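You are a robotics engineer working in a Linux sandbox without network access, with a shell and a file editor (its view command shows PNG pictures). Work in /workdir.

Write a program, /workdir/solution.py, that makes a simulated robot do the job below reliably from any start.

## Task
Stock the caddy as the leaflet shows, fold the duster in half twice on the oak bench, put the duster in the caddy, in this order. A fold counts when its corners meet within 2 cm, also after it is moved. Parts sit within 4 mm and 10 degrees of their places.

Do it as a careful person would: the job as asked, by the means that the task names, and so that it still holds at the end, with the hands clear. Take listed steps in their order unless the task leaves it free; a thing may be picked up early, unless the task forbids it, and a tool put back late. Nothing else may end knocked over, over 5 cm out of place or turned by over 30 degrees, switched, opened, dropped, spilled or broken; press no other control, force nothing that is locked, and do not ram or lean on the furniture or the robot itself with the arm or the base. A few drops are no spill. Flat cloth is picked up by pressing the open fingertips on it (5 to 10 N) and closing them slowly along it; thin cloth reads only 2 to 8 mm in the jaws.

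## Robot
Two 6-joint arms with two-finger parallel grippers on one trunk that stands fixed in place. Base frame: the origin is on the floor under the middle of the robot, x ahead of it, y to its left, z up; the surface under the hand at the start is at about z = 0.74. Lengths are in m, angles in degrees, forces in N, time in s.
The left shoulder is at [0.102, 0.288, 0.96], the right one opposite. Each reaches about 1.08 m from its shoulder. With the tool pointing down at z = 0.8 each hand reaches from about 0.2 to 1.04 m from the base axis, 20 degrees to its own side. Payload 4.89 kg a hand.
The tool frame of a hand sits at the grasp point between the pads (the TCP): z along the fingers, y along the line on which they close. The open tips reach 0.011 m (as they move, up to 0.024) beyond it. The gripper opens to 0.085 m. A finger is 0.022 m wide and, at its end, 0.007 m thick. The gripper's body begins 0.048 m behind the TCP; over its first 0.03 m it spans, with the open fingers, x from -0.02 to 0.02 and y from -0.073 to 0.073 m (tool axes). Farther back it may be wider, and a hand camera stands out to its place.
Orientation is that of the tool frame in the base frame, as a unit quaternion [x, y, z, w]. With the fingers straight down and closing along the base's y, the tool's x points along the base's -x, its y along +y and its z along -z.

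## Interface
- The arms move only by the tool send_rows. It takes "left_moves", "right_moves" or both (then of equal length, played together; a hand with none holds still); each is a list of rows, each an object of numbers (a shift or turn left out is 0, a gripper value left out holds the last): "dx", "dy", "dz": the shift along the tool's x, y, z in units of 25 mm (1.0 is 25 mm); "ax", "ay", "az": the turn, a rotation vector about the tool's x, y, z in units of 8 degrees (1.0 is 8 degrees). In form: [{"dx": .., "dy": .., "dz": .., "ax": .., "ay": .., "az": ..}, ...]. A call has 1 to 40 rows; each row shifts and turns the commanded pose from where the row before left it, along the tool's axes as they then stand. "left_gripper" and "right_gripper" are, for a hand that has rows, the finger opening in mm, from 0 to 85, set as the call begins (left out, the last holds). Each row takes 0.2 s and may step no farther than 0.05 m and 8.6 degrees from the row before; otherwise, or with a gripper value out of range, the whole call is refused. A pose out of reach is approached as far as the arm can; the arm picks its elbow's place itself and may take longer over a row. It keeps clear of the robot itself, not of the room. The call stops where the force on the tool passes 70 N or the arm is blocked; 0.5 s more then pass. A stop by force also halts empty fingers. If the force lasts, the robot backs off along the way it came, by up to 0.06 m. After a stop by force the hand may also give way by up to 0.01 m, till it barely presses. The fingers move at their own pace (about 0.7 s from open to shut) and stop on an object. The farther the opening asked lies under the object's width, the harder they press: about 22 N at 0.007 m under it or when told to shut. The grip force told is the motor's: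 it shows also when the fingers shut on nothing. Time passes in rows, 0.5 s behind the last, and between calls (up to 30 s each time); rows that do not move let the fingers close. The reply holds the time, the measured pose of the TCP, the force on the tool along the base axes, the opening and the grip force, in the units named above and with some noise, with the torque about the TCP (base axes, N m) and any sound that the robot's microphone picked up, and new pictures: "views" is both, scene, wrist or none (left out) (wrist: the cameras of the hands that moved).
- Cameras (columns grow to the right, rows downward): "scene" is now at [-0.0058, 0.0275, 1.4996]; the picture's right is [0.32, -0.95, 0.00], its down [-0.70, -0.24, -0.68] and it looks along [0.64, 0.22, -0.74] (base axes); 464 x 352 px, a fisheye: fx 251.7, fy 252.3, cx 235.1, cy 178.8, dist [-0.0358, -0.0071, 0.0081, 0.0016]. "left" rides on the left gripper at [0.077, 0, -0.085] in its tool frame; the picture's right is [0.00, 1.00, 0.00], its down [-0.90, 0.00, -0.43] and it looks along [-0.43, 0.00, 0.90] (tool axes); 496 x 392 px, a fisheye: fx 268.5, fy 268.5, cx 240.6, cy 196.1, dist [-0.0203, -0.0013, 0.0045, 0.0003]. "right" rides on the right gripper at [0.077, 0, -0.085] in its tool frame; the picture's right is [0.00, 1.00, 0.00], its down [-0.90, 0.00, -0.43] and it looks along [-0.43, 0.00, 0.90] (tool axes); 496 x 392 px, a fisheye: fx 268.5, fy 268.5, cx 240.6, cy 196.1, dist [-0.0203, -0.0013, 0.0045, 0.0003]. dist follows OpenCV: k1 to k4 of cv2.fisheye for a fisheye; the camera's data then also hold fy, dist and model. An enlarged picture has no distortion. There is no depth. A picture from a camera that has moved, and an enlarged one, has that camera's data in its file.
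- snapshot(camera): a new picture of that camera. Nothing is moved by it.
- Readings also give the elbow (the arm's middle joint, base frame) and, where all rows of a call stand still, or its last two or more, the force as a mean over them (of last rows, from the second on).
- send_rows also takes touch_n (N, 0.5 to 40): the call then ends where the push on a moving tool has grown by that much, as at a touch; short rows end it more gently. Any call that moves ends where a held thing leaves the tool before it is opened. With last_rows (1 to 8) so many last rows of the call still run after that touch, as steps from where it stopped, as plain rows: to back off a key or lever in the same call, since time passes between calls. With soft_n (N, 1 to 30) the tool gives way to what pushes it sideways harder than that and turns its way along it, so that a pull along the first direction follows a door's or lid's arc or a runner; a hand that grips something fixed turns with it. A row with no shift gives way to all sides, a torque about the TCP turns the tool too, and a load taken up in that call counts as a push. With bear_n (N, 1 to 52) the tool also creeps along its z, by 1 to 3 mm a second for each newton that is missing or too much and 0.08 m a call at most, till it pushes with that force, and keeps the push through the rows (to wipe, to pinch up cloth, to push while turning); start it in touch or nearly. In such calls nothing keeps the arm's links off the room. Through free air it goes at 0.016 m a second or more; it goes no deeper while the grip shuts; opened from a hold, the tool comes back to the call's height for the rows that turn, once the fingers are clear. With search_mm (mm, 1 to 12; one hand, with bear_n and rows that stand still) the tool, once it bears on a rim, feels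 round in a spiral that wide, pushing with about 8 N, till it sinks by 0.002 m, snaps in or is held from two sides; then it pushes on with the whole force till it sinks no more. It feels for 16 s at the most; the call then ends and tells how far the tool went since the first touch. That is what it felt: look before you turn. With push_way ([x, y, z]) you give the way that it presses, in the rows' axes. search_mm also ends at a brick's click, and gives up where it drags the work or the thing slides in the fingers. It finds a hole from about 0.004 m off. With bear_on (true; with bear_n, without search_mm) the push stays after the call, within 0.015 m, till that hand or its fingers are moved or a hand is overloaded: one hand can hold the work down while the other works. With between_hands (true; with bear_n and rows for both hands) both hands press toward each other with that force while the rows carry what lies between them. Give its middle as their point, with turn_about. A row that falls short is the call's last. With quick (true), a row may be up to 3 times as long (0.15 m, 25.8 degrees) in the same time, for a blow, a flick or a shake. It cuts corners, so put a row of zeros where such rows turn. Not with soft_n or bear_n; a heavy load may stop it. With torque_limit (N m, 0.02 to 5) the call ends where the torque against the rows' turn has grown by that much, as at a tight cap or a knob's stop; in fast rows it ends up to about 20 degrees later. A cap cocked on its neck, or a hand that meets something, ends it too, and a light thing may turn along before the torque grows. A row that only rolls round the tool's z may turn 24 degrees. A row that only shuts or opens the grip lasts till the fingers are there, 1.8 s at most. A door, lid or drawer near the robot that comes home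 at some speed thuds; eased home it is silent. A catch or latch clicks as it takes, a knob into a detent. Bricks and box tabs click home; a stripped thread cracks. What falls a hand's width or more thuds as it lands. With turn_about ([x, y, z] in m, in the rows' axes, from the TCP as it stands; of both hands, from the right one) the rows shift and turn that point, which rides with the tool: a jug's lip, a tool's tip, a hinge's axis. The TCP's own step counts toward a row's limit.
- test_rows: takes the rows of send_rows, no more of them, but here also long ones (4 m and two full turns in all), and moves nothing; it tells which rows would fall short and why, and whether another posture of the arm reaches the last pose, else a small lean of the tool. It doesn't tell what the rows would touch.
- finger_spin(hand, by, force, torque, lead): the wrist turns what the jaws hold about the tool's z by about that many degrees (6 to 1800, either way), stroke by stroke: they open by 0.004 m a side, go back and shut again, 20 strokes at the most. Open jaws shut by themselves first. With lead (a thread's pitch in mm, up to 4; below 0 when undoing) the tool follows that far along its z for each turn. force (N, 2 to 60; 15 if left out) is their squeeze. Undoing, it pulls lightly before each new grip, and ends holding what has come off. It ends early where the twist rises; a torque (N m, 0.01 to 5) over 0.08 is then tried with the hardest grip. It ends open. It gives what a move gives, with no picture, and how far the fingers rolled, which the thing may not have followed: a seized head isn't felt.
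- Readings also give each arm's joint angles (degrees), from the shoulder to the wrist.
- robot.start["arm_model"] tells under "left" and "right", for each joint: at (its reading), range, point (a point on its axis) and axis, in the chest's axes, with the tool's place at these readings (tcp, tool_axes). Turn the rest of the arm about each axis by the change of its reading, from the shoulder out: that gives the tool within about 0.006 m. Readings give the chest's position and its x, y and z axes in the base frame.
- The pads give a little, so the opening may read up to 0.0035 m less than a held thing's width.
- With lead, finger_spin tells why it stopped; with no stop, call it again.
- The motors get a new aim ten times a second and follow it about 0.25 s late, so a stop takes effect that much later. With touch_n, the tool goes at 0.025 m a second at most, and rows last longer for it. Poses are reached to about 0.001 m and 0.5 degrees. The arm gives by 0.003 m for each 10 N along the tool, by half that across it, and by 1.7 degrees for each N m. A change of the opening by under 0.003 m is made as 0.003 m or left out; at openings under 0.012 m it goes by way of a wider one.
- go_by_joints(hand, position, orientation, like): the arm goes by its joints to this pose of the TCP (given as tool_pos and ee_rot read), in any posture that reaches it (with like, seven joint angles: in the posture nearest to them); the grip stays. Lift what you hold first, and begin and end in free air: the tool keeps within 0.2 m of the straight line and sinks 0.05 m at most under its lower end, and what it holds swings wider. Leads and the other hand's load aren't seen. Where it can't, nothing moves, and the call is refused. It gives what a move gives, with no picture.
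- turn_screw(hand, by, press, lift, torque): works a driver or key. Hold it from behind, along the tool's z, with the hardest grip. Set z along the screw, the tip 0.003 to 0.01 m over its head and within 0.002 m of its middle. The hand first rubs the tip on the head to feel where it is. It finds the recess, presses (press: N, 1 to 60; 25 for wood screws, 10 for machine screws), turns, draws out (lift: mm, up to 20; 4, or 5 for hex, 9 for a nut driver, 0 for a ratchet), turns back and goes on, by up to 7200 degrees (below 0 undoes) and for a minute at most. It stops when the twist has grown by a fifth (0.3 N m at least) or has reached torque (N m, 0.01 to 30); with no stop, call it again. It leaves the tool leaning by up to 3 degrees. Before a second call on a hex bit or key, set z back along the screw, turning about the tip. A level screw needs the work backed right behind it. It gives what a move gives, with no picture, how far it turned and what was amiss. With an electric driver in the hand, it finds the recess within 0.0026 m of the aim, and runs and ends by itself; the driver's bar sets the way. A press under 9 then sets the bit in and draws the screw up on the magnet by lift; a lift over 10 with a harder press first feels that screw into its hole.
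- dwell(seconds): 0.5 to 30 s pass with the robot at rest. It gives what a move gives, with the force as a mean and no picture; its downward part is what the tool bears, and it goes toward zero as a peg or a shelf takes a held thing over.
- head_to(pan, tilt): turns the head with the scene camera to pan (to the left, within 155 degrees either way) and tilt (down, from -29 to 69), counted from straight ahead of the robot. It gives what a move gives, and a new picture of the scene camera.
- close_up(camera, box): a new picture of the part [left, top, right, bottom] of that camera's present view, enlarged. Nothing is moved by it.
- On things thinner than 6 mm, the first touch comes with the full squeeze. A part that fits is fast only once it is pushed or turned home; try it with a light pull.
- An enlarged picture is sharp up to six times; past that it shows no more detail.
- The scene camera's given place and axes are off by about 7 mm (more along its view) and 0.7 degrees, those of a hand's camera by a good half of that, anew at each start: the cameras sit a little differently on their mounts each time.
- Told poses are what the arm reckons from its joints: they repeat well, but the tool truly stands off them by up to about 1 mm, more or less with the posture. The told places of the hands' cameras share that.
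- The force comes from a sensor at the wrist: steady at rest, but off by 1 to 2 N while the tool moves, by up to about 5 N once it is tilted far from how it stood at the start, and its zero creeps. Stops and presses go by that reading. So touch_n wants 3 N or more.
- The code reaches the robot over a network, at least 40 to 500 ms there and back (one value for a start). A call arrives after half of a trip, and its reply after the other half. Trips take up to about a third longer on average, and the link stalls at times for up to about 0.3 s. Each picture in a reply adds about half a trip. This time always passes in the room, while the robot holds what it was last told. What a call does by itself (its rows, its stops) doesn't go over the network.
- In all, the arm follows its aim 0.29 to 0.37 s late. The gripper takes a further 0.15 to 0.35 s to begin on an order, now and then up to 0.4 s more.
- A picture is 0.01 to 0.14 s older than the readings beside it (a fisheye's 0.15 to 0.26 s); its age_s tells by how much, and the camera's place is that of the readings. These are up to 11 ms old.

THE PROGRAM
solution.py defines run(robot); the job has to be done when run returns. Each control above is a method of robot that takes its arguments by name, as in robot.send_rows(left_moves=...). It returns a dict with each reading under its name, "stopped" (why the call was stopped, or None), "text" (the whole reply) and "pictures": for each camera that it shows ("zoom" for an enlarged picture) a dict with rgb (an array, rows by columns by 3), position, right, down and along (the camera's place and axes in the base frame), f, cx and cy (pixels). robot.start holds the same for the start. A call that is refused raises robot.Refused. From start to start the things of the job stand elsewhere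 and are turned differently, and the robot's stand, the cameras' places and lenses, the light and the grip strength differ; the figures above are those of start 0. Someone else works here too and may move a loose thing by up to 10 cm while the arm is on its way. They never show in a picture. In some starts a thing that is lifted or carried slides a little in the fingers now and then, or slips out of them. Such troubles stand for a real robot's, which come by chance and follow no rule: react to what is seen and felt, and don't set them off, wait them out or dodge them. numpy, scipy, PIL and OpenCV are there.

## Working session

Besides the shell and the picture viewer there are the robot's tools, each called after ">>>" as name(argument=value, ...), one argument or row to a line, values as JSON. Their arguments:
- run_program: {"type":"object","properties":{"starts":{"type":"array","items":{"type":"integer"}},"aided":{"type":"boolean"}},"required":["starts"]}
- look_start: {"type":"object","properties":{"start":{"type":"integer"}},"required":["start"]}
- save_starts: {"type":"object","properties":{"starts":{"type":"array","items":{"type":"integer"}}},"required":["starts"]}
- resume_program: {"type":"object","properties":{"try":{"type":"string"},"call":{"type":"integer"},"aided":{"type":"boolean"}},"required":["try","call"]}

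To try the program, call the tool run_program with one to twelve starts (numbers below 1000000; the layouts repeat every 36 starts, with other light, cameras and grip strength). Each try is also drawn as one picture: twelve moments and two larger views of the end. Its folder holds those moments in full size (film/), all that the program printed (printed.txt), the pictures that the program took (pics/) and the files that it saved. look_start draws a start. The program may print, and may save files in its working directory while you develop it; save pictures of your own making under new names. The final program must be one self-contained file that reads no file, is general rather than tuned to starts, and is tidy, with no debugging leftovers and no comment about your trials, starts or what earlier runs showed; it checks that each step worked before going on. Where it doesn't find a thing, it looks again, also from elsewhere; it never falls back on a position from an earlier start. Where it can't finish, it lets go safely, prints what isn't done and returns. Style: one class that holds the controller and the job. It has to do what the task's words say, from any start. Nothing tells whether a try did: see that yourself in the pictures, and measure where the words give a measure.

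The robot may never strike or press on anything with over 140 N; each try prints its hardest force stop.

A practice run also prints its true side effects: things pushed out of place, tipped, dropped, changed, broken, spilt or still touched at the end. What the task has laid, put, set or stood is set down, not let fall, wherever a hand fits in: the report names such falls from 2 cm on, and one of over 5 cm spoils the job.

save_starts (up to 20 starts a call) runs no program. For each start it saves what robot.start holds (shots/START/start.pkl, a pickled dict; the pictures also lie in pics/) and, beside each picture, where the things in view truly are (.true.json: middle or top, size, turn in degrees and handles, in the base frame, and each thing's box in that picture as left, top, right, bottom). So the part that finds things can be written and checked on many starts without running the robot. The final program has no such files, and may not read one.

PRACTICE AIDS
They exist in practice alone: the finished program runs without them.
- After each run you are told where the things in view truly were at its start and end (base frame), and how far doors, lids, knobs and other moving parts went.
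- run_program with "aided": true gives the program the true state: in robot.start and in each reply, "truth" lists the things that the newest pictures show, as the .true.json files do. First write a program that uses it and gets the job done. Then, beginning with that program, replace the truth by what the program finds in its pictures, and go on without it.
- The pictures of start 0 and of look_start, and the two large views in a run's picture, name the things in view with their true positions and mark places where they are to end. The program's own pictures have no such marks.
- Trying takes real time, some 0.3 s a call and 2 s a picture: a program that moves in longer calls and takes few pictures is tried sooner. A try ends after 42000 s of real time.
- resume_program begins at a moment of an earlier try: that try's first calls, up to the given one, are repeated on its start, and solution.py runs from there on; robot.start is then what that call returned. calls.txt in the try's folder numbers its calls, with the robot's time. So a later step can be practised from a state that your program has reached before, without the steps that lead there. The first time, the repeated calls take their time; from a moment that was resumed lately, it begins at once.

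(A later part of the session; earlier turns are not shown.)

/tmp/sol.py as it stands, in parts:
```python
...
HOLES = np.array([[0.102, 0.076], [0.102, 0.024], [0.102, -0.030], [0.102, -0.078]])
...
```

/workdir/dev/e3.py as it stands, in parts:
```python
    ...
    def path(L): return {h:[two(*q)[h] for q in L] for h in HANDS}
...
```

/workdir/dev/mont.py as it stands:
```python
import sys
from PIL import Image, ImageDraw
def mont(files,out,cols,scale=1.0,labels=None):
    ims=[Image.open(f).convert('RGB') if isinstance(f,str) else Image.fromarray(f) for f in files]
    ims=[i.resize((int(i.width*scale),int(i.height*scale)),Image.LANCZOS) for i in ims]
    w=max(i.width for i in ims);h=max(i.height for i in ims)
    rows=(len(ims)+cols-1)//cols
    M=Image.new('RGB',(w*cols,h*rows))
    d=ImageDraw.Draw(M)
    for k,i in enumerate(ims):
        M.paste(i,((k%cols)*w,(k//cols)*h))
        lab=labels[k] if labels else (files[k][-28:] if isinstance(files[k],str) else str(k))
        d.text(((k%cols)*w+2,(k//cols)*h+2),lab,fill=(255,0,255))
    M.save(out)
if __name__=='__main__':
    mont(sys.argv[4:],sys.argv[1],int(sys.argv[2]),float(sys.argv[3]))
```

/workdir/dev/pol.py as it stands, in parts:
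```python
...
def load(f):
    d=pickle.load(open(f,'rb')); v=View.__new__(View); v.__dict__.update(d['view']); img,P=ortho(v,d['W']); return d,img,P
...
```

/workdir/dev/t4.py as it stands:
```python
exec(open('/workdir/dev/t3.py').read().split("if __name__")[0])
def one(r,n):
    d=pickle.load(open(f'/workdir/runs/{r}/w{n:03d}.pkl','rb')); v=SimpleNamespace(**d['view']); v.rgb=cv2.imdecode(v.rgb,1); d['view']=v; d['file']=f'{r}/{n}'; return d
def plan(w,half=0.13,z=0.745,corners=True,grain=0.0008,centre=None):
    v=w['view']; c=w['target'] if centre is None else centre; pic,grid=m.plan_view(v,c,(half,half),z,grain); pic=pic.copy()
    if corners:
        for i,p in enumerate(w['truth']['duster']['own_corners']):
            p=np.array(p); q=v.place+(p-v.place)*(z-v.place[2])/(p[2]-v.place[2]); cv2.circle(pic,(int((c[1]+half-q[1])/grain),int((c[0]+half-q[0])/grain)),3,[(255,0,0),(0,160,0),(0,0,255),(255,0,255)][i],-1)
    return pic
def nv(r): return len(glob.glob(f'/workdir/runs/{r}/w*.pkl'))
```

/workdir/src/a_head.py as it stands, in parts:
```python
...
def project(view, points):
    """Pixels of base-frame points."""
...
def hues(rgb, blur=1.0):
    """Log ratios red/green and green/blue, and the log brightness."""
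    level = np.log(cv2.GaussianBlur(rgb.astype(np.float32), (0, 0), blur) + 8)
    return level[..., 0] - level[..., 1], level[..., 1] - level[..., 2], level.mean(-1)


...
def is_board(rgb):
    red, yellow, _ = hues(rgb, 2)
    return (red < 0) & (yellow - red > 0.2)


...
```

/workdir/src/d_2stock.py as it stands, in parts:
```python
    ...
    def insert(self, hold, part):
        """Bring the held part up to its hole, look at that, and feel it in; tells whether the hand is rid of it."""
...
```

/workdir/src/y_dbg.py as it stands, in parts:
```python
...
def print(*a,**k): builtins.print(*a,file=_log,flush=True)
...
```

```bash
cd /workdir; echo == 286; grep -n "SHORT" runs/073_start286/log.txt | cut -c1-330 | head -6; echo == 278; sed -n 288,351p runs/073_start278/log.txt | grep -v "^INHAND" | cut -c1-165
```

```text
== 286
3:SHORT c 15 {'left': [-6.6, 5.2, 13.8]} ['left hand out of reach, approached as far as the arm can: row 5 (row 5: joint 3 at its end (1 is at the shoulder); short by 0.012 m and 0.0 degrees)']
5:SHORT c 23 {'left': [-9.2, 0.9, -2.3]} ['left hand out of reach, approached as far as the arm can: row 4 (row 4: joint 3 at its end (1 is at the shoulder); short by 0.01 m and 1.0 degrees)']
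318:SHORT c 385 {'left': [-8.4, 1.0, -0.6]} ['left hand out of reach, approached as far as the arm can: row 4 (row 4: joint 3 at its end (1 is at the shoulder); short by 0.009 m and 1.0 degrees)']
393:SHORT c 537 {'left': [-24.3, 2.0, 0.1], 'right': [-10.9, 1.5, -0.2]} ['left hand out of reach, approached as far as the arm can: row 9 (row 9: joint 3 at its end (1 is at the shoulder); short by 0.013 m and 0.0 degrees)']
399:SHORT c 552 {'left': [-8.7, -0.4, -0.1]} ['left hand out of reach, approached as far as the arm can: row 4 (row 4: joint 3 at its end (1 is at the shoulder); short by 0.009 m and 1.0 degrees)']
480:SHORT c 710 {'left': [-24.8, 1.8, -0.1], 'right': [-10.5, 1.2, -0.0]} ['left hand out of reach, approached as far as the arm can: row 8 (row 8: joint 3 at its end (1 is at the shoulder); short by 0.013 m and 0.0 degrees)']
== 278
   truth: swab tube [0.648, -0.347, 0.804] tilt 1 yaw -167.0 c 372
TOUCH 0.0263 [-0.2, 0.1, 1.1] -66.0
TOUCH 0.0263 [-0.2, 0.2, 1.8] -66.0
   truth: swab tube [0.65, -0.352, 0.788] tilt 0 yaw -168.0 c 376
STOP c 376 stopped in row 3 (right hand): it sank and bears again, or is held from two sides; the commanded pose is now the measured one
SEARCH 158] chest position: [-0.0, -0.0001, 0.96] chest axes: [[1.0, 0.0, 0.0], [0.0, 1.0, 0.0], [0.0, 0.0, 1.0]] head pan, tilt: [3.1, 51.4] stopped in row 3 (right
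TOUCH 0.0103 [-0.2, -0.3, 1.9] -66.0
   truth: swab tube [0.65, -0.352, 0.808] tilt 0 yaw -168.0 c 377
INSERT swab tube False t 540 real 788 c 377 w 157
   truth: swab tube [0.628, -0.352, 0.814] tilt 0 yaw -168.0 c 379
   truth: swab tube [0.599, -0.322, 0.811] tilt 0 yaw -158.0 c 381
   truth: swab tube [0.569, -0.291, 0.78] tilt 0 yaw -149.0 c 383
   truth: swab tube [0.542, -0.261, 0.78] tilt 0 yaw -139.0 c 385
   truth: swab tube [0.513, -0.23, 0.78] tilt 0 yaw -130.0 c 387
   truth: swab tube [0.484, -0.2, 0.805] tilt 0 yaw -120.0 c 389
   truth: swab tube [0.478, -0.195, 0.78] tilt 0 yaw -119.0 c 391
STOP c 391 stopped in row 4 (right hand): the held thing left the tool; the commanded pose is now the measured one
SHORT c 391 {'right': [-0.4, -0.0, -0.3]} []
RELEASE right [ 0.4815  0.0329  0.7665 34.6085 26.2431 18.0255] [0.0, 1.2, 1.2] 0.0081 t 572 real 837 c 409 w 171
CADDY [ 0.5474 -0.2749  0.    ] [0.548, -0.274, 0.755] t 579 real 846 c 413 w 172
seated brush 0.68
seated air puffer 0.62
seated cleaner bottle 0.44
seated swab tube -0.41
SCAN right [0.4809 0.0326] 0.08 t 579 real 846 c 413 w 172
  LOC swab tube  0.0s
SCAN left [0.5489 0.0326] 0.22 t 586 real 856 c 417 w 174
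  LOC swab tube c [253.2, 249.3, 783.5] tilt 90 hd -12 q [0.   0.44] tot 172 ERR [-225.8, 444.3, 3.5] truetilt 0 0.2s
SCAN left [0.5489 0.3126] 0.22 t 596 real 869 c 422 w 176
  LOC swab tube c [253.2, 161.5, 788.1] tilt 90 hd 8 q [0.71 0.  ] tot 190 ERR [-225.8, 356.5, 8.1] truetilt 0 0.2s
SCAN right [ 0.5489 -0.2674] 0.22 t 604 real 879 c 426 w 178
  LOC swab tube c [481.1, -199.5, 780.8] tilt 11 hd 118 q [0.24 0.31] tot 524 ERR [2.1, -4.5, 0.8] truetilt 0 0.2s
SCAN left [0.7289 0.3326] 0.22 t 614 real 892 c 431 w 180
  LOC swab tube c [970.8, 63.9, 771.5] tilt 55 hd 139 q [0.05 0.36] tot 128 ERR [491.8, 258.9, -8.5] truetilt 0 0.2s
SCAN right [ 0.7289 -0.2674] 0.22 t 624 real 903 c 436 w 182
  LOC swab tube c [475.2, -187.6, 776.0] tilt 10 hd -44 q [-0.63  0.7 ] tot 866 ERR [-3.8, 7.4, -4.0] truetilt 0 0.2s
SCAN right [ 0.4689 -0.0274] 0.22 t 635 real 921 c 441 w 184
  LOC swab tube c [519.1, -401.6, 778.9] tilt 90 hd 79 q [0.95 0.  ] tot 243 ERR [40.1, -206.6, -1.1] truetilt 0 0.2s
SCAN left [0.4689 0.2526] 0.22 t 643 real 931 c 445 w 186
  LOC swab tube c [752.5, 135.5, 768.2] tilt 53 hd 151 q [0.17 0.47] tot 184 ERR [273.5, 330.5, -11.8] truetilt 0 0.2s
SCAN right [ 0.4689 -0.3274] 0.22 t 652 real 942 c 450 w 188
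  LOC swab tube c [481.3, -195.3, 780.9] tilt 5 hd -167 q [-0.28  0.59] tot 328 ERR [2.3, -0.3, 0.9] truetilt 0 0.2s
SCAN left [0.6489 0.2726] 0.22 t 663 real 955 c 455 w 190
  LOC swab tube c [1050.0, -33.4, 780.3] tilt 90 hd 164 q [0.31 0.  ] tot 79 ERR [571.0, 161.6, 0.3] truetilt 0 0.2s
SCAN right [ 0.6489 -0.3274] 0.22 t 671 real 966 c 460 w 192
  LOC swab tube c [479.8, -194.3, 779.9] tilt 0 hd 0 q [0.17 0.61] tot 1154 ERR [0.8, 0.7, -0.1] truetilt 0 0.2s
SCAN right [ 0.4798 -0.1943] 0.08 t 682 real 978 c 465 w 194
  LOC swab tube c [479.3, -194.8, 778.3] tilt 0 hd 0 q [-0.25  0.68] tot 363 ERR [0.3, 0.2, -1.7] truetilt 0 0.2s
Not done: stocking the caddy; folding the duster and putting it in the caddy (the swab tube is not to be seen).
```

```bash
cd /workdir; python - <<'E'
exec(open('/workdir/dev/t4.py').read())
import re
# seated scores vs truth
from collections import defaultdict
S=defaultdict(list)
for d in sorted(glob.glob('runs/066*')+glob.glob('runs/069*')+glob.glob('runs/073*')):
    L=open(d+'/log.txt').read().split('\n'); r=d.split('/')[-1]
    for i,l in enumerate(L):
        if l.startswith('seated brush'):
            n=int([x for x in L[:i] if x.startswith('CADDY')][-1].split()[-1]); w=pickle.load(open(f'{d}/w{n:03d}.pkl','rb')); cad=np.array(w['truth']['caddy']['centre'])
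            for k,name in enumerate(('stubby brush','air puffer','cleaner bottle','swab tube')):
                t=w['truth'].get(name); ok=t is not None and np.linalg.norm(np.array(t['centre'][:2])-cad[:2]-m.HOLES[k])<0.012 and t['centre'][2]<0.803
                S[name,ok].append((float(L[i+k].split()[-1]),r[-3:],n))
for k in sorted(S):
    v=sorted(S[k]); print(k,len(v),'lowest' if k[1] else 'highest',v[:5] if k[1] else v[::-1][:9],'median',v[len(v)//2][0])
E
```

```text
('air puffer', np.False_) 40 highest [(-0.98, '271', 43), (-0.99, '284', 56), (-0.99, '283', 47), (-0.99, '281', 48), (-0.99, '279', 53), (-0.99, '278', 46), (-0.99, '277', 46), (-0.99, '276', 41), (-0.99, '275', 47)] median -1.0
('air puffer', True) 144 lowest [(0.58, '276', 149), (0.6, '276', 113), (0.61, '276', 76), (0.61, '276', 170), (0.61, '278', 81)] median 0.73
('cleaner bottle', np.False_) 78 highest [(-0.46, '279', 88), (-0.47, '285', 46), (-0.47, '283', 79), (-0.47, '280', 105), (-0.47, '258', 94), (-0.47, '258', 46), (-0.47, '255', 91), (-0.48, '285', 68), (-0.48, '284', 56)] median -0.49
('cleaner bottle', True) 106 lowest [(0.16, '260', 151), (0.18, '260', 121), (0.18, '260', 176), (0.22, '287', 367), (0.25, '287', 270)] median 0.41
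('stubby brush', np.False_) 10 highest [(0.14, '280', 35), (0.13, '280', 170), (0.12, '280', 137), (0.11, '280', 199), (0.11, '280', 105), (0.09, '280', 72), (-0.19, '265', 35), (-0.19, '261', 49), (-0.2, '272', 39)] median 0.11
('stubby brush', True) 174 lowest [(0.55, '287', 127), (0.57, '260', 77), (0.57, '260', 151), (0.57, '287', 75), (0.57, '287', 270)] median 0.69
('swab tube', np.False_) 121 highest [(-0.33, '271', 43), (-0.34, '280', 137), (-0.34, '275', 118), (-0.35, '276', 113), (-0.35, '272', 193), (-0.35, '261', 155), (-0.35, '255', 126), (-0.36, '266', 43), (-0.37, '287', 75)] median -0.43
('swab tube', True) 63 lowest [(0.44, '272', 214), (0.44, '272', 235), (0.46, '275', 167), (0.48, '260', 176), (0.48, '275', 147)] median 0.56
```

```bash
cd /workdir; grep -v "^INHAND\|^SCAN\|^seated\|truth:\|^  LOC\|^CADDY\|^TOUCH\|^HOLE" runs/073_start287/log.txt | cut -c1-215 | head -75; grep "SHORT" runs/073_start280/log.txt | head -3 | cut -c1-250;  grep "SHORT" runs/073_start277/log.txt | head -2 | cut -c1-250; python - <<'E'
exec(open('/workdir/dev/t4.py').read())
import sys; sys.path.insert(0,'/workdir/dev')
from mont import mont
mont([one('073_start278',n)['view'].rgb for n in (195,196)],'/tmp/a.png',2,0.7)
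E
```

```text
CAL right True [-2.7, 3.6, -4.2] [-0.05  0.26  0.15] caddy [ 0.548  -0.2753  0.4807] [0.548, -0.275, 0.755] t 21 real 25 c 11 w 5
CAL left True [0.6, 2.4, -8.8] [-0.13  0.13  0.04] caddy [ 0.5468 -0.2749 -0.1991] [0.548, -0.275, 0.755] t 43 real 50 c 20 w 9
MAP edge-caddy -0.1885 work [0.5263 0.0608 0.74  ] board [0.536  0.3651] [0.541, 0.365, 0.744] t 49 real 59 c 24 w 11
PICK brush ('left', 0, 0.024, array([ 0.58 ,  0.374,  0.798, 36.725,  0.144, -0.435])) t 75 real 90 c 37 w 16
RELEASE left [  0.4784  -0.0697   0.789  -36.8337   0.1087  -0.0362] [0.1, 0.2, 1.2] 0.0236 t 104 real 149 c 69 w 31
PICK brush ('right', 0, 0.0236, array([ 0.478, -0.068,  0.784, 27.656, -0.139,  0.084])) t 131 real 176 c 81 w 34
RELEASE right [ 0.6499 -0.1969  0.8009 53.5911  0.0516 -0.1022] [0.7, -0.1, 0.3] 0.0236 t 149 real 208 c 99 w 43
INSERT brush True t 152 real 211 c 101 w 43
PICK air puffer ('right', 40, 0.0348, array([  0.518,   0.219,   0.77 , -77.892,   8.831, -39.333])) t 183 real 247 c 114 w 47
RELEASE right [  0.4727   0.1466   0.7904  41.9261 -29.811  -26.8312] [2.6, 0.2, 1.4] 0.0348 t 200 real 273 c 128 w 53
SHORT c 131 {'right': [-1.4, -10.3, -12.4]} ['right hand out of reach, approached as far as the arm can: row 13 (row 13: joint 3 at its end (1 is at the shoulder); short by 0.017 m and 3.0 degrees)']
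PICK air puffer ('right', 0, 0.0352, array([ 0.477,  0.152,  0.793, 42.091, -0.403,  0.09 ])) t 222 real 298 c 139 w 56
RELEASE right [  0.651   -0.2481   0.8073 -56.2056  -0.054   -0.1011] [-0.2, -0.3, 1.2] 0.0352 t 257 real 361 c 175 w 74
INSERT air puffer True t 260 real 364 c 177 w 74
PICK cleaner bottle ('left', 0, 0.0275, array([0.545, 0.325, 0.801, 1.146, 0.113, 0.116])) t 283 real 391 c 189 w 78
STOP c 199 stopped in row 4 (left hand): the held thing left the tool; the commanded pose is now the measured one
SHORT c 199 {'left': [-0.2, -0.6, 0.4]} []
RELEASE left [  0.493    0.1721   0.812  -17.7189  -0.1485  -0.2088] [0.0, 0.1, -0.1] 0.0163 t 293 real 410 c 200 w 82
RELEASE left [  0.4926   0.1714   0.8872 -17.7189  -0.1662  -0.322 ] [-0.3, -0.3, 0.1] 0.0423 t 296 real 412 c 202 w 82
PICK cleaner bottle ('right', 90, 0.0272, array([0.638, 0.156, 0.768, 6.995, 0.229, 0.014])) t 336 real 458 c 222 w 89
RELEASE right [  0.4788   0.1506   0.7682 109.9503   0.1684  -0.9575] [0.0, 0.4, 1.7] 0.0272 t 349 real 479 c 236 w 95
SHORT c 239 {'right': [1.6, -9.4, -14.7]} ['right hand out of reach, approached as far as the arm can: row 17 (row 17: joint 3 at its end (1 is at the shoulder); short by 0.004 m and 2.0 degrees)']
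PICK cleaner bottle ('right', 40, 0.0281, array([  0.471,   0.166,   0.767, 109.322, -16.605,  47.176])) t 374 real 508 c 247 w 98
RELEASE right [  0.4687   0.1419   0.7988  42.04   -29.8627 -26.6375] [2.4, -0.1, 2.0] 0.0275 t 388 real 532 c 259 w 103
SHORT c 262 {'right': [-2.0, -10.5, -12.6]} ['right hand out of reach, approached as far as the arm can: row 13 (row 13: joint 3 at its end (1 is at the shoulder); short by 0.017 m and 3.0 degrees)']
PICK cleaner bottle ('right', 0, 0.0275, array([ 0.48 ,  0.152,  0.793, 42.198, -0.041,  0.107])) t 410 real 556 c 270 w 106
RELEASE right [ 0.6507 -0.3025  0.8072 58.9214  0.2124 -0.1431] [0.2, -0.6, 1.2] 0.0275 t 447 real 623 c 310 w 126
INSERT cleaner bottle True t 450 real 627 c 312 w 126
PICK swab tube ('left', 0, 0.0184, array([ 0.423,  0.412,  0.799, 11.022,  0.011, -0.114])) t 473 real 654 c 324 w 130
RELEASE left [  0.4785   0.1513   0.79   -20.866    0.0208   0.1128] [0.1, 0.3, 0.7] 0.0184 t 492 real 686 c 344 w 139
SHORT c 348 {'right': [-1.6, -19.2, -0.4]} ['right hand out of reach, approached as far as the arm can: row 20 (row 20: joint 3 at its end (1 is at the shoulder); short by 0.02 m and 1.0 degrees)']
PICK swab tube ('right', 0, 0.0184, array([ 0.478,  0.152,  0.79 , 41.943,  0.041, -0.107])) t 518 real 713 c 356 w 142
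SHORT c 379 {'right': [0.3, 1.5, 6.1]} []
SHORT c 383 {'right': [-4.2, -2.6, -7.6]} []
INSERT swab tube False t 543 real 764 c 384 w 156
RELEASE right [  0.4788   0.151    0.7968  41.9069 -17.6593 -16.1518] [1.8, 0.2, 1.6] 0.0177 t 572 real 814 c 416 w 171
SHORT c 421 {'right': [1.7, -18.6, -0.3]} ['right hand out of reach, approached as far as the arm can: row 13 (row 13: joint 3 at its end (1 is at the shoulder); short by 0.019 m and 1.0 degrees)']
PICK swab tube ('right', 90, 0.0177, array([ 0.498,  0.172,  0.768, 42.709,  0.   ,  0.   ])) t 615 real 859 c 435 w 177
RELEASE right [   0.4782    0.1509    0.7687 -115.1631    0.3086    1.0106] [0.3, -0.5, 1.8] 0.0177 t 631 real 886 c 453 w 185
SHORT c 456 {'right': [1.8, -10.1, -14.4]} ['right hand out of reach, approached as far as the arm can: row 18 (row 18: joint 3 at its end (1 is at the shoulder); short by 0.005 m and 2.0 degrees)']
PICK swab tube ('right', 40, 0.0189, array([   0.467,    0.132,    0.767, -115.038,  -20.614,  -45.375])) t 656 real 915 c 464 w 188
STOP c 472 stopped in row 6 (right hand): the held thing left the tool; the commanded pose is now the measured one
SHORT c 472 {'right': [1.2, -0.6, 0.0]} []
RELEASE right [  0.4652   0.1403   0.7758  41.8825 -29.7212 -26.4022] [1.9, -0.8, 1.3] 0.008 t 679 real 946 c 483 w 196
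SHORT c 486 {'right': [-2.9, -10.2, -12.1]} ['right hand out of reach, approached as far as the arm can: row 13 (row 13: joint 3 at its end (1 is at the shoulder); short by 0.016 m and 3.0 degrees)']
PICK swab tube ('right', 90, 0.0177, array([  0.546,   0.151,   0.768, -38.645,   0.14 ,  -0.292])) t 717 real 985 c 500 w 201
RELEASE right [  0.4787   0.1505   0.7686 -80.0219   0.0173   0.7335] [0.3, -0.3, 2.1] 0.0177 t 725 real 998 c 508 w 204
SHORT c 511 {'right': [1.8, -9.6, -16.8]} ['right hand out of reach, approached as far as the arm can: row 14 (row 14: joint 3 at its end (1 is at the shoulder); short by 0.019 m and 7.0 degrees)']
PICK swab tube ('right', 40, 0.0189, array([  0.485,   0.131,   0.767, -79.789,   8.784, -49.437])) t 748 real 1021 c 519 w 207
STOP c 527 stopped in row 7 (right hand): the held thing left the tool; the commanded pose is now the measured one
SHORT c 527 {'right': [1.2, -0.2, 0.3]} []
RELEASE right [  0.4655   0.1391   0.7764  42.04   -29.8183 -26.7444] [2.1, 0.1, 1.1] 0.008 t 767 real 1049 c 534 w 213
SHORT c 537 {'right': [-1.8, -10.5, -10.4]} ['right hand out of reach, approached as far as the arm can: row 13 (row 13: joint 3 at its end (1 is at the shoulder); short by 0.016 m and 3.0 degrees)']
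PICK swab tube ('right', 90, 0.0177, array([ 0.513,  0.191,  0.768, -3.437, -0.226,  0.121])) t 804 real 1089 c 550 w 217
RELEASE right [  0.4786   0.1508   0.7691 110.2038   0.5553  -0.8066] [0.5, -0.3, 0.6] 0.0177 t 817 real 1110 c 564 w 223
SHORT c 567 {'right': [1.3, -9.6, -14.2]} ['right hand out of reach, approached as far as the arm can: row 17 (row 17: joint 3 at its end (1 is at the shoulder); short by 0.004 m and 1.0 degrees)']
PICK swab tube ('right', 40, 0.0189, array([  0.47 ,   0.172,   0.767, 110.378, -17.296,  46.597])) t 842 real 1137 c 575 w 226
RELEASE right [  0.4656   0.1393   0.8026  41.7686 -29.684  -26.8462] [1.7, -0.1, 1.7] 0.0189 t 856 real 1161 c 587 w 231
SHORT c 590 {'right': [-2.9, -10.6, -13.0]} ['right hand out of reach, approached as far as the arm can: row 13 (row 13: joint 3 at its end (1 is at the shoulder); short by 0.018 m and 3.0 degrees)']
PICK swab tube ('right', 0, 0.018, array([ 0.478,  0.151,  0.791, 41.943, -0.255,  0.025])) t 878 real 1184 c 598 w 234
STOP c 631 stopped in row 3 (right hand): the held thing left the tool; the commanded pose is now the measured one
SHORT c 631 {'right': [1.0, 0.0, 0.6]} []
INSERT swab tube False t 909 real 1240 c 633 w 251
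SHORT c 635 {'right': [1.0, -0.5, 10.5]} []
STOP c 637 stopped in row 4 (right hand): the force on the tool passed its limit at 79 N (the readings are from after the stop); the commanded pose is now the measured one
SHORT c 637 {'right': [10.7, -23.6, 33.6]} []
TEST right hand would fall short: row 6 (row 6: joint 3 at its end (1 is at the shoulder); short by 0.01 m and 0.0 degrees; another pos
RELEASE right [ 0.4896  0.1571  0.7866 26.5971 28.5566 14.5074] [-1.3, 0.1, 1.0] 0.008 t 946 real 1291 c 675 w 269
SHORT c 680 {'right': [0.3, -18.2, -2.1]} ['right hand out of reach, approached as far as the arm can: row 14 (row 14: joint 3 at its end (1 is at the shoulder); short by 0.019 m and 1.0 degrees)']
PICK swab tube ('right', 90, 0.0177, array([ 0.58 , -0.323,  0.77 ,  9.756,  0.   ,  0.   ])) t 1015 real 1371 c 710 w 283
RELEASE right [   0.4787    0.1509    0.7648 -115.0049    0.3954    0.6597] [0.2, -0.5, 1.8] 0.0177 t 1047 real 1429 c 744 w 299
SHORT c 747 {'right': [1.8, -9.6, -16.3]} ['right hand out of reach, approached as far as the arm can: row 18 (row 18: joint 3 at its end (1 is at the shoulder); short by 0.007 m and 3.0 degrees)']
PICK swab tube ('right', 40, 0.0189, array([   0.472,    0.132,    0.767, -114.37 ,  -20.625,  -45.226])) t 1072 real 1458 c 755 w 302
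RELEASE right [  0.4647   0.1387   0.8009  41.9698 -30.0781 -26.8322] [2.8, -0.2, 2.0] 0.0189 t 1092 real 1495 c 773 w 310
SHORT c 776 {'right': [-1.9, -11.0, -12.7]} ['right hand out of reach, approached as far as the arm can: row 13 (row 13: joint 3 at its end (1 is at the shoulder); short by 0.018 m and 3.0 degrees)']
SHORT c 180 {'right': [-24.8, -1.3, -0.5]} ['right hand out of reach, approached as far as the arm can: row 7 (row 7: joint 3 at its end (1 is at the shoulder); short by 0.025 m and 0.0 degrees)']
SHORT c 184 {'right': [-259.6, -0.8, -0.4]} ['right hand out of reach, approached as far as the arm can: row 11 (row 11: joint 3 at its end (1 is at the shoulder); short by 0.015 m and 0.0 degrees)']
SHORT c 186 {'right': [-181.5, 0.2, -0.6]} ['right hand out of reach, approached as far as the arm can: row 15 (row 15: joint 3 at its end (1 is at the shoulder); short by 0.019 m and 0.0 degrees)']
SHORT c 63 {'right': [-3.0, -27.9, -3.4]} ['right hand out of reach, approached as far as the arm can: row 20 (row 20: joint 3 at its end (1 is at the shoulder); short by 0.028 m and 1.0 degrees)']
SHORT c 143 {'right': [-1.7, -27.9, -2.6]} ['right hand out of reach, approached as far as the arm can: row 20 (row 20: joint 3 at its end (1 is at the shoulder); short by 0.028 m and 1.0 degrees)']
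```

View /tmp/a.png

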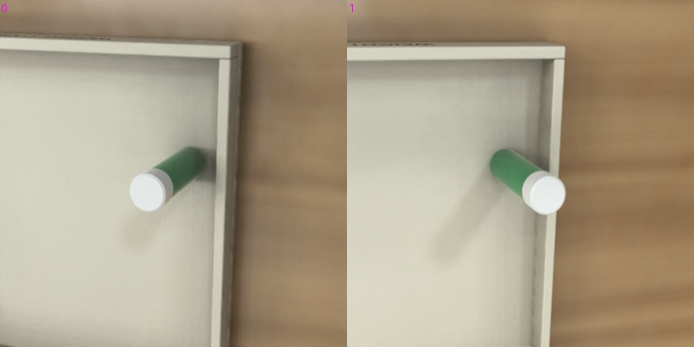

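```bash
cd /workdir; python - <<'E'
exec(open('/workdir/dev/t4.py').read())
import re
out=[]
for d in sorted(glob.glob('runs/069*')+glob.glob('runs/073*')):
    r=d.split('/')[-1]; V=[]
    for n in range(11,min(nv(r),200),3):
        w=pickle.load(open(f'{d}/w{n:03d}.pkl','rb'))
        if 'swab tube' not in w['fresh'] or 'scan' not in w['by']: continue
        t=w['truth']['swab tube']; v=one(r,n)['view']
        if t['tilt']>5: continue
        p=m.project(v,np.array(t['centre'])-[0,0,0.012]).astype(int)
        if 3<p[0]<v.rgb.shape[1]-3 and 3<p[1]<v.rgb.shape[0]-3:
            red,yel,l=m.hues(v.rgb,0.8); V.append((red[p[1],p[0]],yel[p[1],p[0]]))
    V=np.array(V); V=V[V[:,0]<-0.1] if len(V) else V
    if len(V): print(r[-3:],len(V),'y-r %.2f..%.2f'%((V[:,1]-V[:,0]).min(),(V[:,1]-V[:,0]).max()),'red %.2f yel %.2f'%tuple(np.median(V,0)),end=' | ')
print()
for n in (195,196):
    w=one('073_start278',n); v=w['view']; red,yel,l=m.hues(v.rgb,0.8); c=np.array(w['truth']['swab tube']['centre'])
    for dz in(-0.025,-0.012,0):
        p=m.project(v,c+[0,0,dz]).astype(int); print(n,dz,v.rgb[p[1],p[0]],round(red[p[1],p[0]],2),round(yel[p[1],p[0]],2))
for r,n in (('073_start278',11),('073_start286',11),('069_start270',11)):
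    w=one(r,n); v=w['view']; red,yel,l=m.hues(v.rgb,0.8); mk=m.is_board(v.rgb); print(r,'board y-r pct',np.percentile((yel-red)[mk],[10,50,90]).round(2),'red',np.percentile(red[mk],[10,50,90]).round(2))
E
awk '/c 356 w/,/c 416 w/' runs/073_start287/log.txt | cut -c1-135 | sed -n 18,42p; echo ...; awk '/c 464 w/,/c 483 w/' runs/073_start287/log.txt | cut -c1-135 | head -14; echo ...; awk '/c 598 w/,/c 675 w/' runs/073_start287/log.txt | cut -c1-135 | sed -n 26,44p
```

```text
266 2 y-r 1.09..1.12 red -0.66 yel 0.44 | 267 3 y-r 0.81..1.10 red -0.52 yel 0.47 | 268 2 y-r 0.94..1.03 red -0.51 yel 0.47 | 270 1 y-r 1.06..1.06 red -0.60 yel 0.46 | 271 4 y-r 0.93..1.05 red -0.64 yel 0.35 | 272 1 y-r 0.77..0.77 red -0.30 yel 0.46 | 273 3 y-r 0.80..1.06 red -0.63 yel 0.43 | 274 2 y-r 0.88..1.02 red -0.45 yel 0.50 | 275 1 y-r 1.02..1.02 red -0.60 yel 0.42 | 276 1 y-r 0.90..0.90 red -0.45 yel 0.45 | 277 1 y-r 1.14..1.14 red -0.67 yel 0.47 | 278 3 y-r 0.77..0.95 red -0.47 yel 0.39 | 279 3 y-r 0.95..1.06 red -0.60 yel 0.40 | 280 1 y-r 0.96..0.96 red -0.53 yel 0.43 | 281 1 y-r 1.08..1.08 red -0.66 yel 0.42 | 282 1 y-r 0.93..0.93 red -0.44 yel 0.49 | 283 3 y-r 0.74..1.03 red -0.28 yel 0.48 | 284 2 y-r 0.93..1.11 red -0.57 yel 0.45 | 285 3 y-r 0.97..1.15 red -0.56 yel 0.45 | 286 1 y-r 1.03..1.03 red -0.54 yel 0.48 | 287 2 y-r 0.79..0.87 red -0.35 yel 0.48 | 
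195 -0.025 [62 89 63] -0.33 0.3
195 -0.012 [58 87 62] -0.36 0.31
195 0 [118 127 115] -0.08 0.1
196 -0.025 [ 75 126  86] -0.48 0.36
196 -0.012 [ 74 129  86] -0.51 0.37
196 0 [ 79 124  87] -0.38 0.3
073_start278 board y-r pct [0.32 0.38 0.4 ] red [-0.25 -0.24 -0.18]
073_start286 board y-r pct [0.36 0.37 0.39] red [-0.11 -0.1  -0.09]
069_start270 board y-r pct [0.34 0.36 0.37] red [-0.11 -0.1  -0.09]
   truth: swab tube [0.525, -0.126, 0.774] tilt 0 yaw -50.0 c 373
INHAND swab  ang 0 d [-7.6, 0.0, 3.5] -8 best 0.52 gain 0.04 truemid-exp [-10.5, 0.1, 16.0] tilt 0 w 151
   truth: swab tube [0.533, -0.159, 0.806] tilt 0 yaw -57.0 c 375
INHAND swab  ang 0 d [-7.0, 0.0, -0.5] -8 best 0.59 gain 0.08 truemid-exp [-10.3, -0.4, 16.0] tilt 0 w 152
   truth: swab tube [0.543, -0.193, 0.808] tilt 0 yaw -64.0 c 377
INHAND swab  ang 0 d [-7.0, 0.0, -0.5] -8 best 0.56 gain 0.06 truemid-exp [-10.8, -0.1, 15.9] tilt 0 w 153
   truth: swab tube [0.552, -0.225, 0.78] tilt 0 yaw -71.0 c 379
SHORT c 379 {'right': [0.3, 1.5, 6.1]} []
INHAND swab  ang 0 d [-7.0, 0.0, -0.5] -8 best 0.54 gain 0.07 truemid-exp [-10.0, -0.4, 16.1] tilt 0 w 154
   truth: air puffer [0.649, -0.252, 0.8] tilt 0 yaw 179.0 c 381
   truth: swab tube [0.561, -0.253, 0.781] tilt 20 yaw -87.0 c 381
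   truth: caddy [0.546, -0.277, 0.755] tilt 0 yaw -90.0 c 381
INHAND swab  ang 0 d [7.0, 0.0, -0.5] 8 best 0.80 gain 0.09 truemid-exp [-3.3, 0.8, 11.8] tilt 20 w 155
   truth: swab tube [0.558, -0.288, 0.775] tilt 48 yaw -116.0 c 383
SHORT c 383 {'right': [-4.2, -2.6, -7.6]} []
INHAND swab  ang 0 d [20.5, 0.0, -4.4] 24 best 0.73 gain 0.24 truemid-exp [0.5, -0.5, 7.4] tilt 48 w 156
INSERT swab tube False t 543 real 764 c 384 w 156
   truth: swab tube [0.551, -0.267, 0.779] tilt 47 yaw -111.0 c 386
INHAND swab  ang 24 d [0.0, 0.0, 0.0] 0 best 0.60 gain 0.00 truemid-exp [-6.4, -0.0, 8.8] tilt 47 w 157
   truth: swab tube [0.54, -0.235, 0.78] tilt 45 yaw -103.0 c 388
INHAND swab  ang 24 d [0.0, 0.0, 0.0] 0 best 0.61 gain 0.00 truemid-exp [-6.6, 0.0, 9.5] tilt 45 w 158
   truth: swab tube [0.528, -0.204, 0.809] tilt 43 yaw -95.0 c 390
INHAND swab  ang 24 d [6.2, 0.0, -3.3] 8 best 0.59 gain 0.01 truemid-exp [-6.0, 0.0, 9.6] tilt 43 w 159
   truth: swab tube [0.518, -0.173, 0.814] tilt 41 yaw -88.0 c 392
INHAND swab  ang 24 d [6.2, 0.0, -3.3] 8 best 0.57 gain 0.01 truemid-exp [-6.9, -0.4, 9.3] tilt 41 w 160
...
PICK swab tube ('right', 40, 0.0189, array([   0.467,    0.132,    0.767, -115.038,  -20.614,  -45.375])) t 656 real 915 c 464 w 188
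   truth: swab tube [0.487, 0.159, 0.775] tilt 80 yaw 176.0 c 466
INHAND swab  ang 40 d [0.0, 0.0, 0.0] 0 best 0.84 gain 0.00 truemid-exp [0.3, 0.2, 0.1] tilt 80 w 189
   truth: swab tube [0.501, 0.16, 0.778] tilt 66 yaw -151.0 c 468
INHAND swab  ang 40 d [-1.8, 0.0, 3.6] 0 best 0.82 gain 0.00 truemid-exp [-0.2, -0.2, 0.4] tilt 66 w 190
   truth: swab tube [0.522, 0.158, 0.782] tilt 53 yaw -120.0 c 470
INHAND swab  ang 40 d [-1.0, -0.0, 3.9] 0 best 0.82 gain 0.00 truemid-exp [0.1, 0.4, 1.0] tilt 53 w 191
   truth: swab tube [0.541, 0.155, 0.749] tilt 89 yaw -128.0 c 472
STOP c 472 stopped in row 6 (right hand): the held thing left the tool; the commanded pose is now the measured one
SHORT c 472 {'right': [1.2, -0.6, 0.0]} []
INHAND swab  ang 40 d [-0.3, -0.1, 24.0] 0 best 0.04 gain 0.29 truemid-exp [-5.7, 5.1, 36.9] tilt 89 w 192
INHAND swab  ang 40 d [-43.6, 0.0, 31.3] -32 best -0.21 gain 0.27 truemid-exp [-14.8, 10.2, 43.8] tilt 89 w 193
INHAND swab  ang 40 d [-37.9, -0.0, 40.7] -32 best -0.16 gain 0.33 truemid-exp [-19.5, -5.5, 55.1] tilt 89 w 194
INHAND swab  ang 40 d [-32.2, 0.1, 40.8] -32 best -0.22 gain 0.24 truemid-exp [-15.0, -25.5, 63.2] tilt 89 w 195
...
   truth: swab tube [0.552, -0.257, 0.79] tilt 0 yaw -123.0 c 623
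INHAND swab  ang 0 d [0.0, 0.0, 0.0] 0 best 0.81 gain 0.00 truemid-exp [-0.3, -0.4, 0.2] tilt 0 w 247
   truth: swab tube [0.561, -0.289, 0.789] tilt 0 yaw -130.0 c 625
INHAND swab  ang 0 d [0.0, 0.0, 0.0] 0 best 0.79 gain 0.00 truemid-exp [0.0, -0.1, 0.9] tilt 0 w 248
   truth: swab tube [0.571, -0.322, 0.789] tilt 0 yaw -137.0 c 627
INHAND swab  ang 0 d [0.0, 0.0, 0.0] 0 best 0.79 gain 0.00 truemid-exp [-0.5, -0.9, 0.9] tilt 0 w 249
   truth: swab tube [0.577, -0.344, 0.822] tilt 1 yaw -142.0 c 629
INHAND swab  ang 0 d [0.0, 0.0, 0.0] 0 best 0.79 gain 0.00 truemid-exp [-0.2, -0.6, 0.2] tilt 1 w 250
   truth: swab tube [0.584, -0.354, 0.78] tilt 0 yaw -144.0 c 631
STOP c 631 stopped in row 3 (right hand): the held thing left the tool; the commanded pose is now the measured one
SHORT c 631 {'right': [1.0, 0.0, 0.6]} []
INHAND swab  ang 0 d [-26.5, 0.0, -7.6] -32 best 0.35 gain 0.26 truemid-exp [-1.0, 2.1, 42.6] tilt 0 w 251
INSERT swab tube False t 909 real 1240 c 633 w 251
   truth: swab tube [0.583, -0.35, 0.78] tilt 5 yaw -143.0 c 635
SHORT c 635 {'right': [1.0, -0.5, 10.5]} []
INHAND swab  ang -32 d [-5.7, 0.0, -4.1] -8 best 0.69 gain 0.02 truemid-exp [-10.6, -2.3, 44.2] tilt 5 w 252
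   truth: swab tube [0.581, -0.362, 0.763] tilt 77 yaw -99.0 c 637
STOP c 637 stopped in row 4 (right hand): the force on the tool passed its limit at 79 N (the readings are from after the stop); the co
SHORT c 637 {'right': [10.7, -23.6, 33.6]} []
```

```bash
cd /workdir; python - <<'E'
import glob,re,ast,numpy as np
from collections import defaultdict
S=defaultdict(list)
for d in sorted(glob.glob('runs/066*')+glob.glob('runs/069*')+glob.glob('runs/073*')):
    for l in open(d+'/log.txt'):
        k=re.match(r'INHAND (.{5}) ang (\S+) d (\[.*?\]) (\S+) best (\S+) gain (\S+) truemid-exp (\[.*?\]) tilt (\S+) w (\d+)',l)
        if k: S[k[1]].append((np.linalg.norm(ast.literal_eval(k[7])),float(k[6]),float(k[5]),abs(int(k[2])),d[-3:],int(k[9])))
for p,v in S.items():
    A=np.array([x[:4] for x in v]); print(p,len(v))
    for lo,hi in((0,4),(4,7),(7,11),(11,16),(16,30)):
        g=A[(A[:,0]>=lo)&(A[:,0]<hi)&(A[:,2]>0.25),1]
        if len(g): print(f'  off {lo}-{hi}: n {len(g)} gain pct50/90/99/max',np.percentile(g,[50,90,99,100]).round(2),'frac>.05 %.3f >.08 %.3f >.14 %.3f'%((g>.05).mean(),(g>.08).mean(),(g>.14).mean()))
E
grep -h "^STOP" runs/06[69]*/log.txt runs/073*/log.txt | sed 's/STOP c [0-9]* stopped in row [0-9]*//' | cut -c1-90 | sort | uniq -c; grep -h -B1 -A2 "^SEARCH" runs/06[69]*/log.txt runs/073*/log.txt | grep -v "^SEARCH" | cut -c1-110 | head -20
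```

```text
brush 925
  off 0-4: n 655 gain pct50/90/99/max [0.   0.03 0.06 0.07] frac>.05 0.014 >.08 0.000 >.14 0.000
  off 4-7: n 231 gain pct50/90/99/max [0.   0.02 0.08 0.09] frac>.05 0.030 >.08 0.004 >.14 0.000
  off 7-11: n 27 gain pct50/90/99/max [0.09 0.12 0.16 0.16] frac>.05 0.667 >.08 0.556 >.14 0.074
  off 11-16: n 4 gain pct50/90/99/max [0. 0. 0. 0.] frac>.05 0.000 >.08 0.000 >.14 0.000
  off 16-30: n 4 gain pct50/90/99/max [0.3  0.34 0.35 0.35] frac>.05 1.000 >.08 1.000 >.14 1.000
air p 941
  off 0-4: n 934 gain pct50/90/99/max [0.02 0.04 0.07 0.11] frac>.05 0.058 >.08 0.003 >.14 0.000
  off 4-7: n 3 gain pct50/90/99/max [0. 0. 0. 0.] frac>.05 0.000 >.08 0.000 >.14 0.000
  off 7-11: n 1 gain pct50/90/99/max [0.23 0.23 0.23 0.23] frac>.05 1.000 >.08 1.000 >.14 1.000
  off 16-30: n 1 gain pct50/90/99/max [0.47 0.47 0.47 0.47] frac>.05 1.000 >.08 1.000 >.14 1.000
clean 1006
  off 0-4: n 953 gain pct50/90/99/max [0.   0.   0.03 0.18] frac>.05 0.005 >.08 0.003 >.14 0.001
  off 4-7: n 23 gain pct50/90/99/max [0. 0. 0. 0.] frac>.05 0.000 >.08 0.000 >.14 0.000
  off 7-11: n 1 gain pct50/90/99/max [0.28 0.28 0.28 0.28] frac>.05 1.000 >.08 1.000 >.14 1.000
  off 16-30: n 1 gain pct50/90/99/max [0.77 0.77 0.77 0.77] frac>.05 1.000 >.08 1.000 >.14 1.000
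swab  1209
  off 0-4: n 1071 gain pct50/90/99/max [0.   0.02 0.05 0.1 ] frac>.05 0.009 >.08 0.002 >.14 0.000
  off 4-7: n 26 gain pct50/90/99/max [0.  0.1 0.1 0.1] frac>.05 0.385 >.08 0.154 >.14 0.000
  off 7-11: n 5 gain pct50/90/99/max [0.   0.15 0.23 0.24] frac>.05 0.200 >.08 0.200 >.14 0.200
  off 11-16: n 33 gain pct50/90/99/max [0.09 0.1  0.11 0.11] frac>.05 0.636 >.08 0.515 >.14 0.000
  off 16-30: n 25 gain pct50/90/99/max [0.08 0.39 0.6  0.63] frac>.05 0.960 >.08 0.480 >.14 0.240
      1  (left hand): the force on the tool passed its limit at 101 N (the readings are from after
      1  (left hand): the force on the tool passed its limit at 102 N (the readings are from after
      1  (left hand): the force on the tool passed its limit at 103 N (the readings are from after
      1  (left hand): the force on the tool passed its limit at 86 N (the readings are from after 
      1  (left hand): the force on the tool passed its limit at 88 N (the readings are from after 
      1  (left hand): the force on the tool passed its limit at 91 N (the readings are from after 
      1  (left hand): the force on the tool passed its limit at 95 N (the readings are from after 
      4  (left hand): the held thing left the tool; the commanded pose is now the measured one
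     10  (right hand): it sank and bears again, or is held from two sides; the commanded pose is n
      1  (right hand): the force on the tool passed its limit at 70 N (the readings are from after
      1  (right hand): the force on the tool passed its limit at 79 N (the readings are from after
     16  (right hand): the held thing left the tool; the commanded pose is now the measured one
      1 STOP c 1073 stopped (left hand): the held thing left the tool; the commanded pose is now t
   truth: air puffer [0.702, -0.304, 0.8] tilt 1 yaw 157.0 c 170
TOUCH -0.0035 [-2.1, 0.0, 10.1] -61.0
RELEASE right [  0.7017  -0.3038   0.801  -59.7456  -0.0846   0.3129] [-2.1, 0.0, 10.1] 0.0357 t 248 real 326 
--
   truth: caddy [0.598, -0.321, 0.755] tilt 0 yaw -91.0 c 107
TOUCH -0.0043 [-2.0, -1.3, 9.1] -57.0
RELEASE right [  0.7023  -0.2477   0.7998 -56.7179  -0.1008   0.0544] [-2.0, -1.3, 9.1] 0.0235 t 169 real 211 
--
   truth: swab tube [0.65, -0.252, 0.788] tilt 0 yaw 22.0 c 429
TOUCH 0.0001 [-1.1, 0.2, 8.5] -56.0
RELEASE right [  0.6502  -0.2531   0.8041 -56.8733  -0.21    -0.147 ] [-1.1, 0.2, 8.5] 0.0179 t 604 real 919 c
--
STOP c 386 stopped in row 3 (right hand): it sank and bears again, or is held from two sides; the commanded po
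TOUCH 0.0002 [0.5, -0.3, 1.5] -70.0
RELEASE right [  0.7018  -0.4003   0.8051 -70.2094   0.2534  -0.0381] [0.5, -0.3, 1.5] 0.0184 t 612 real 835 c
--
STOP c 185 stopped in row 3 (right hand): it sank and bears again, or is held from two sides; the commanded po
TOUCH 0.0018 [-0.4, 0.4, 1.5] -61.0
RELEASE right [  0.6985  -0.3006   0.806  -60.9253  -0.3137  -0.0814] [-0.4, 0.4, 1.5] 0.0355 t 257 real 313 c
--
```

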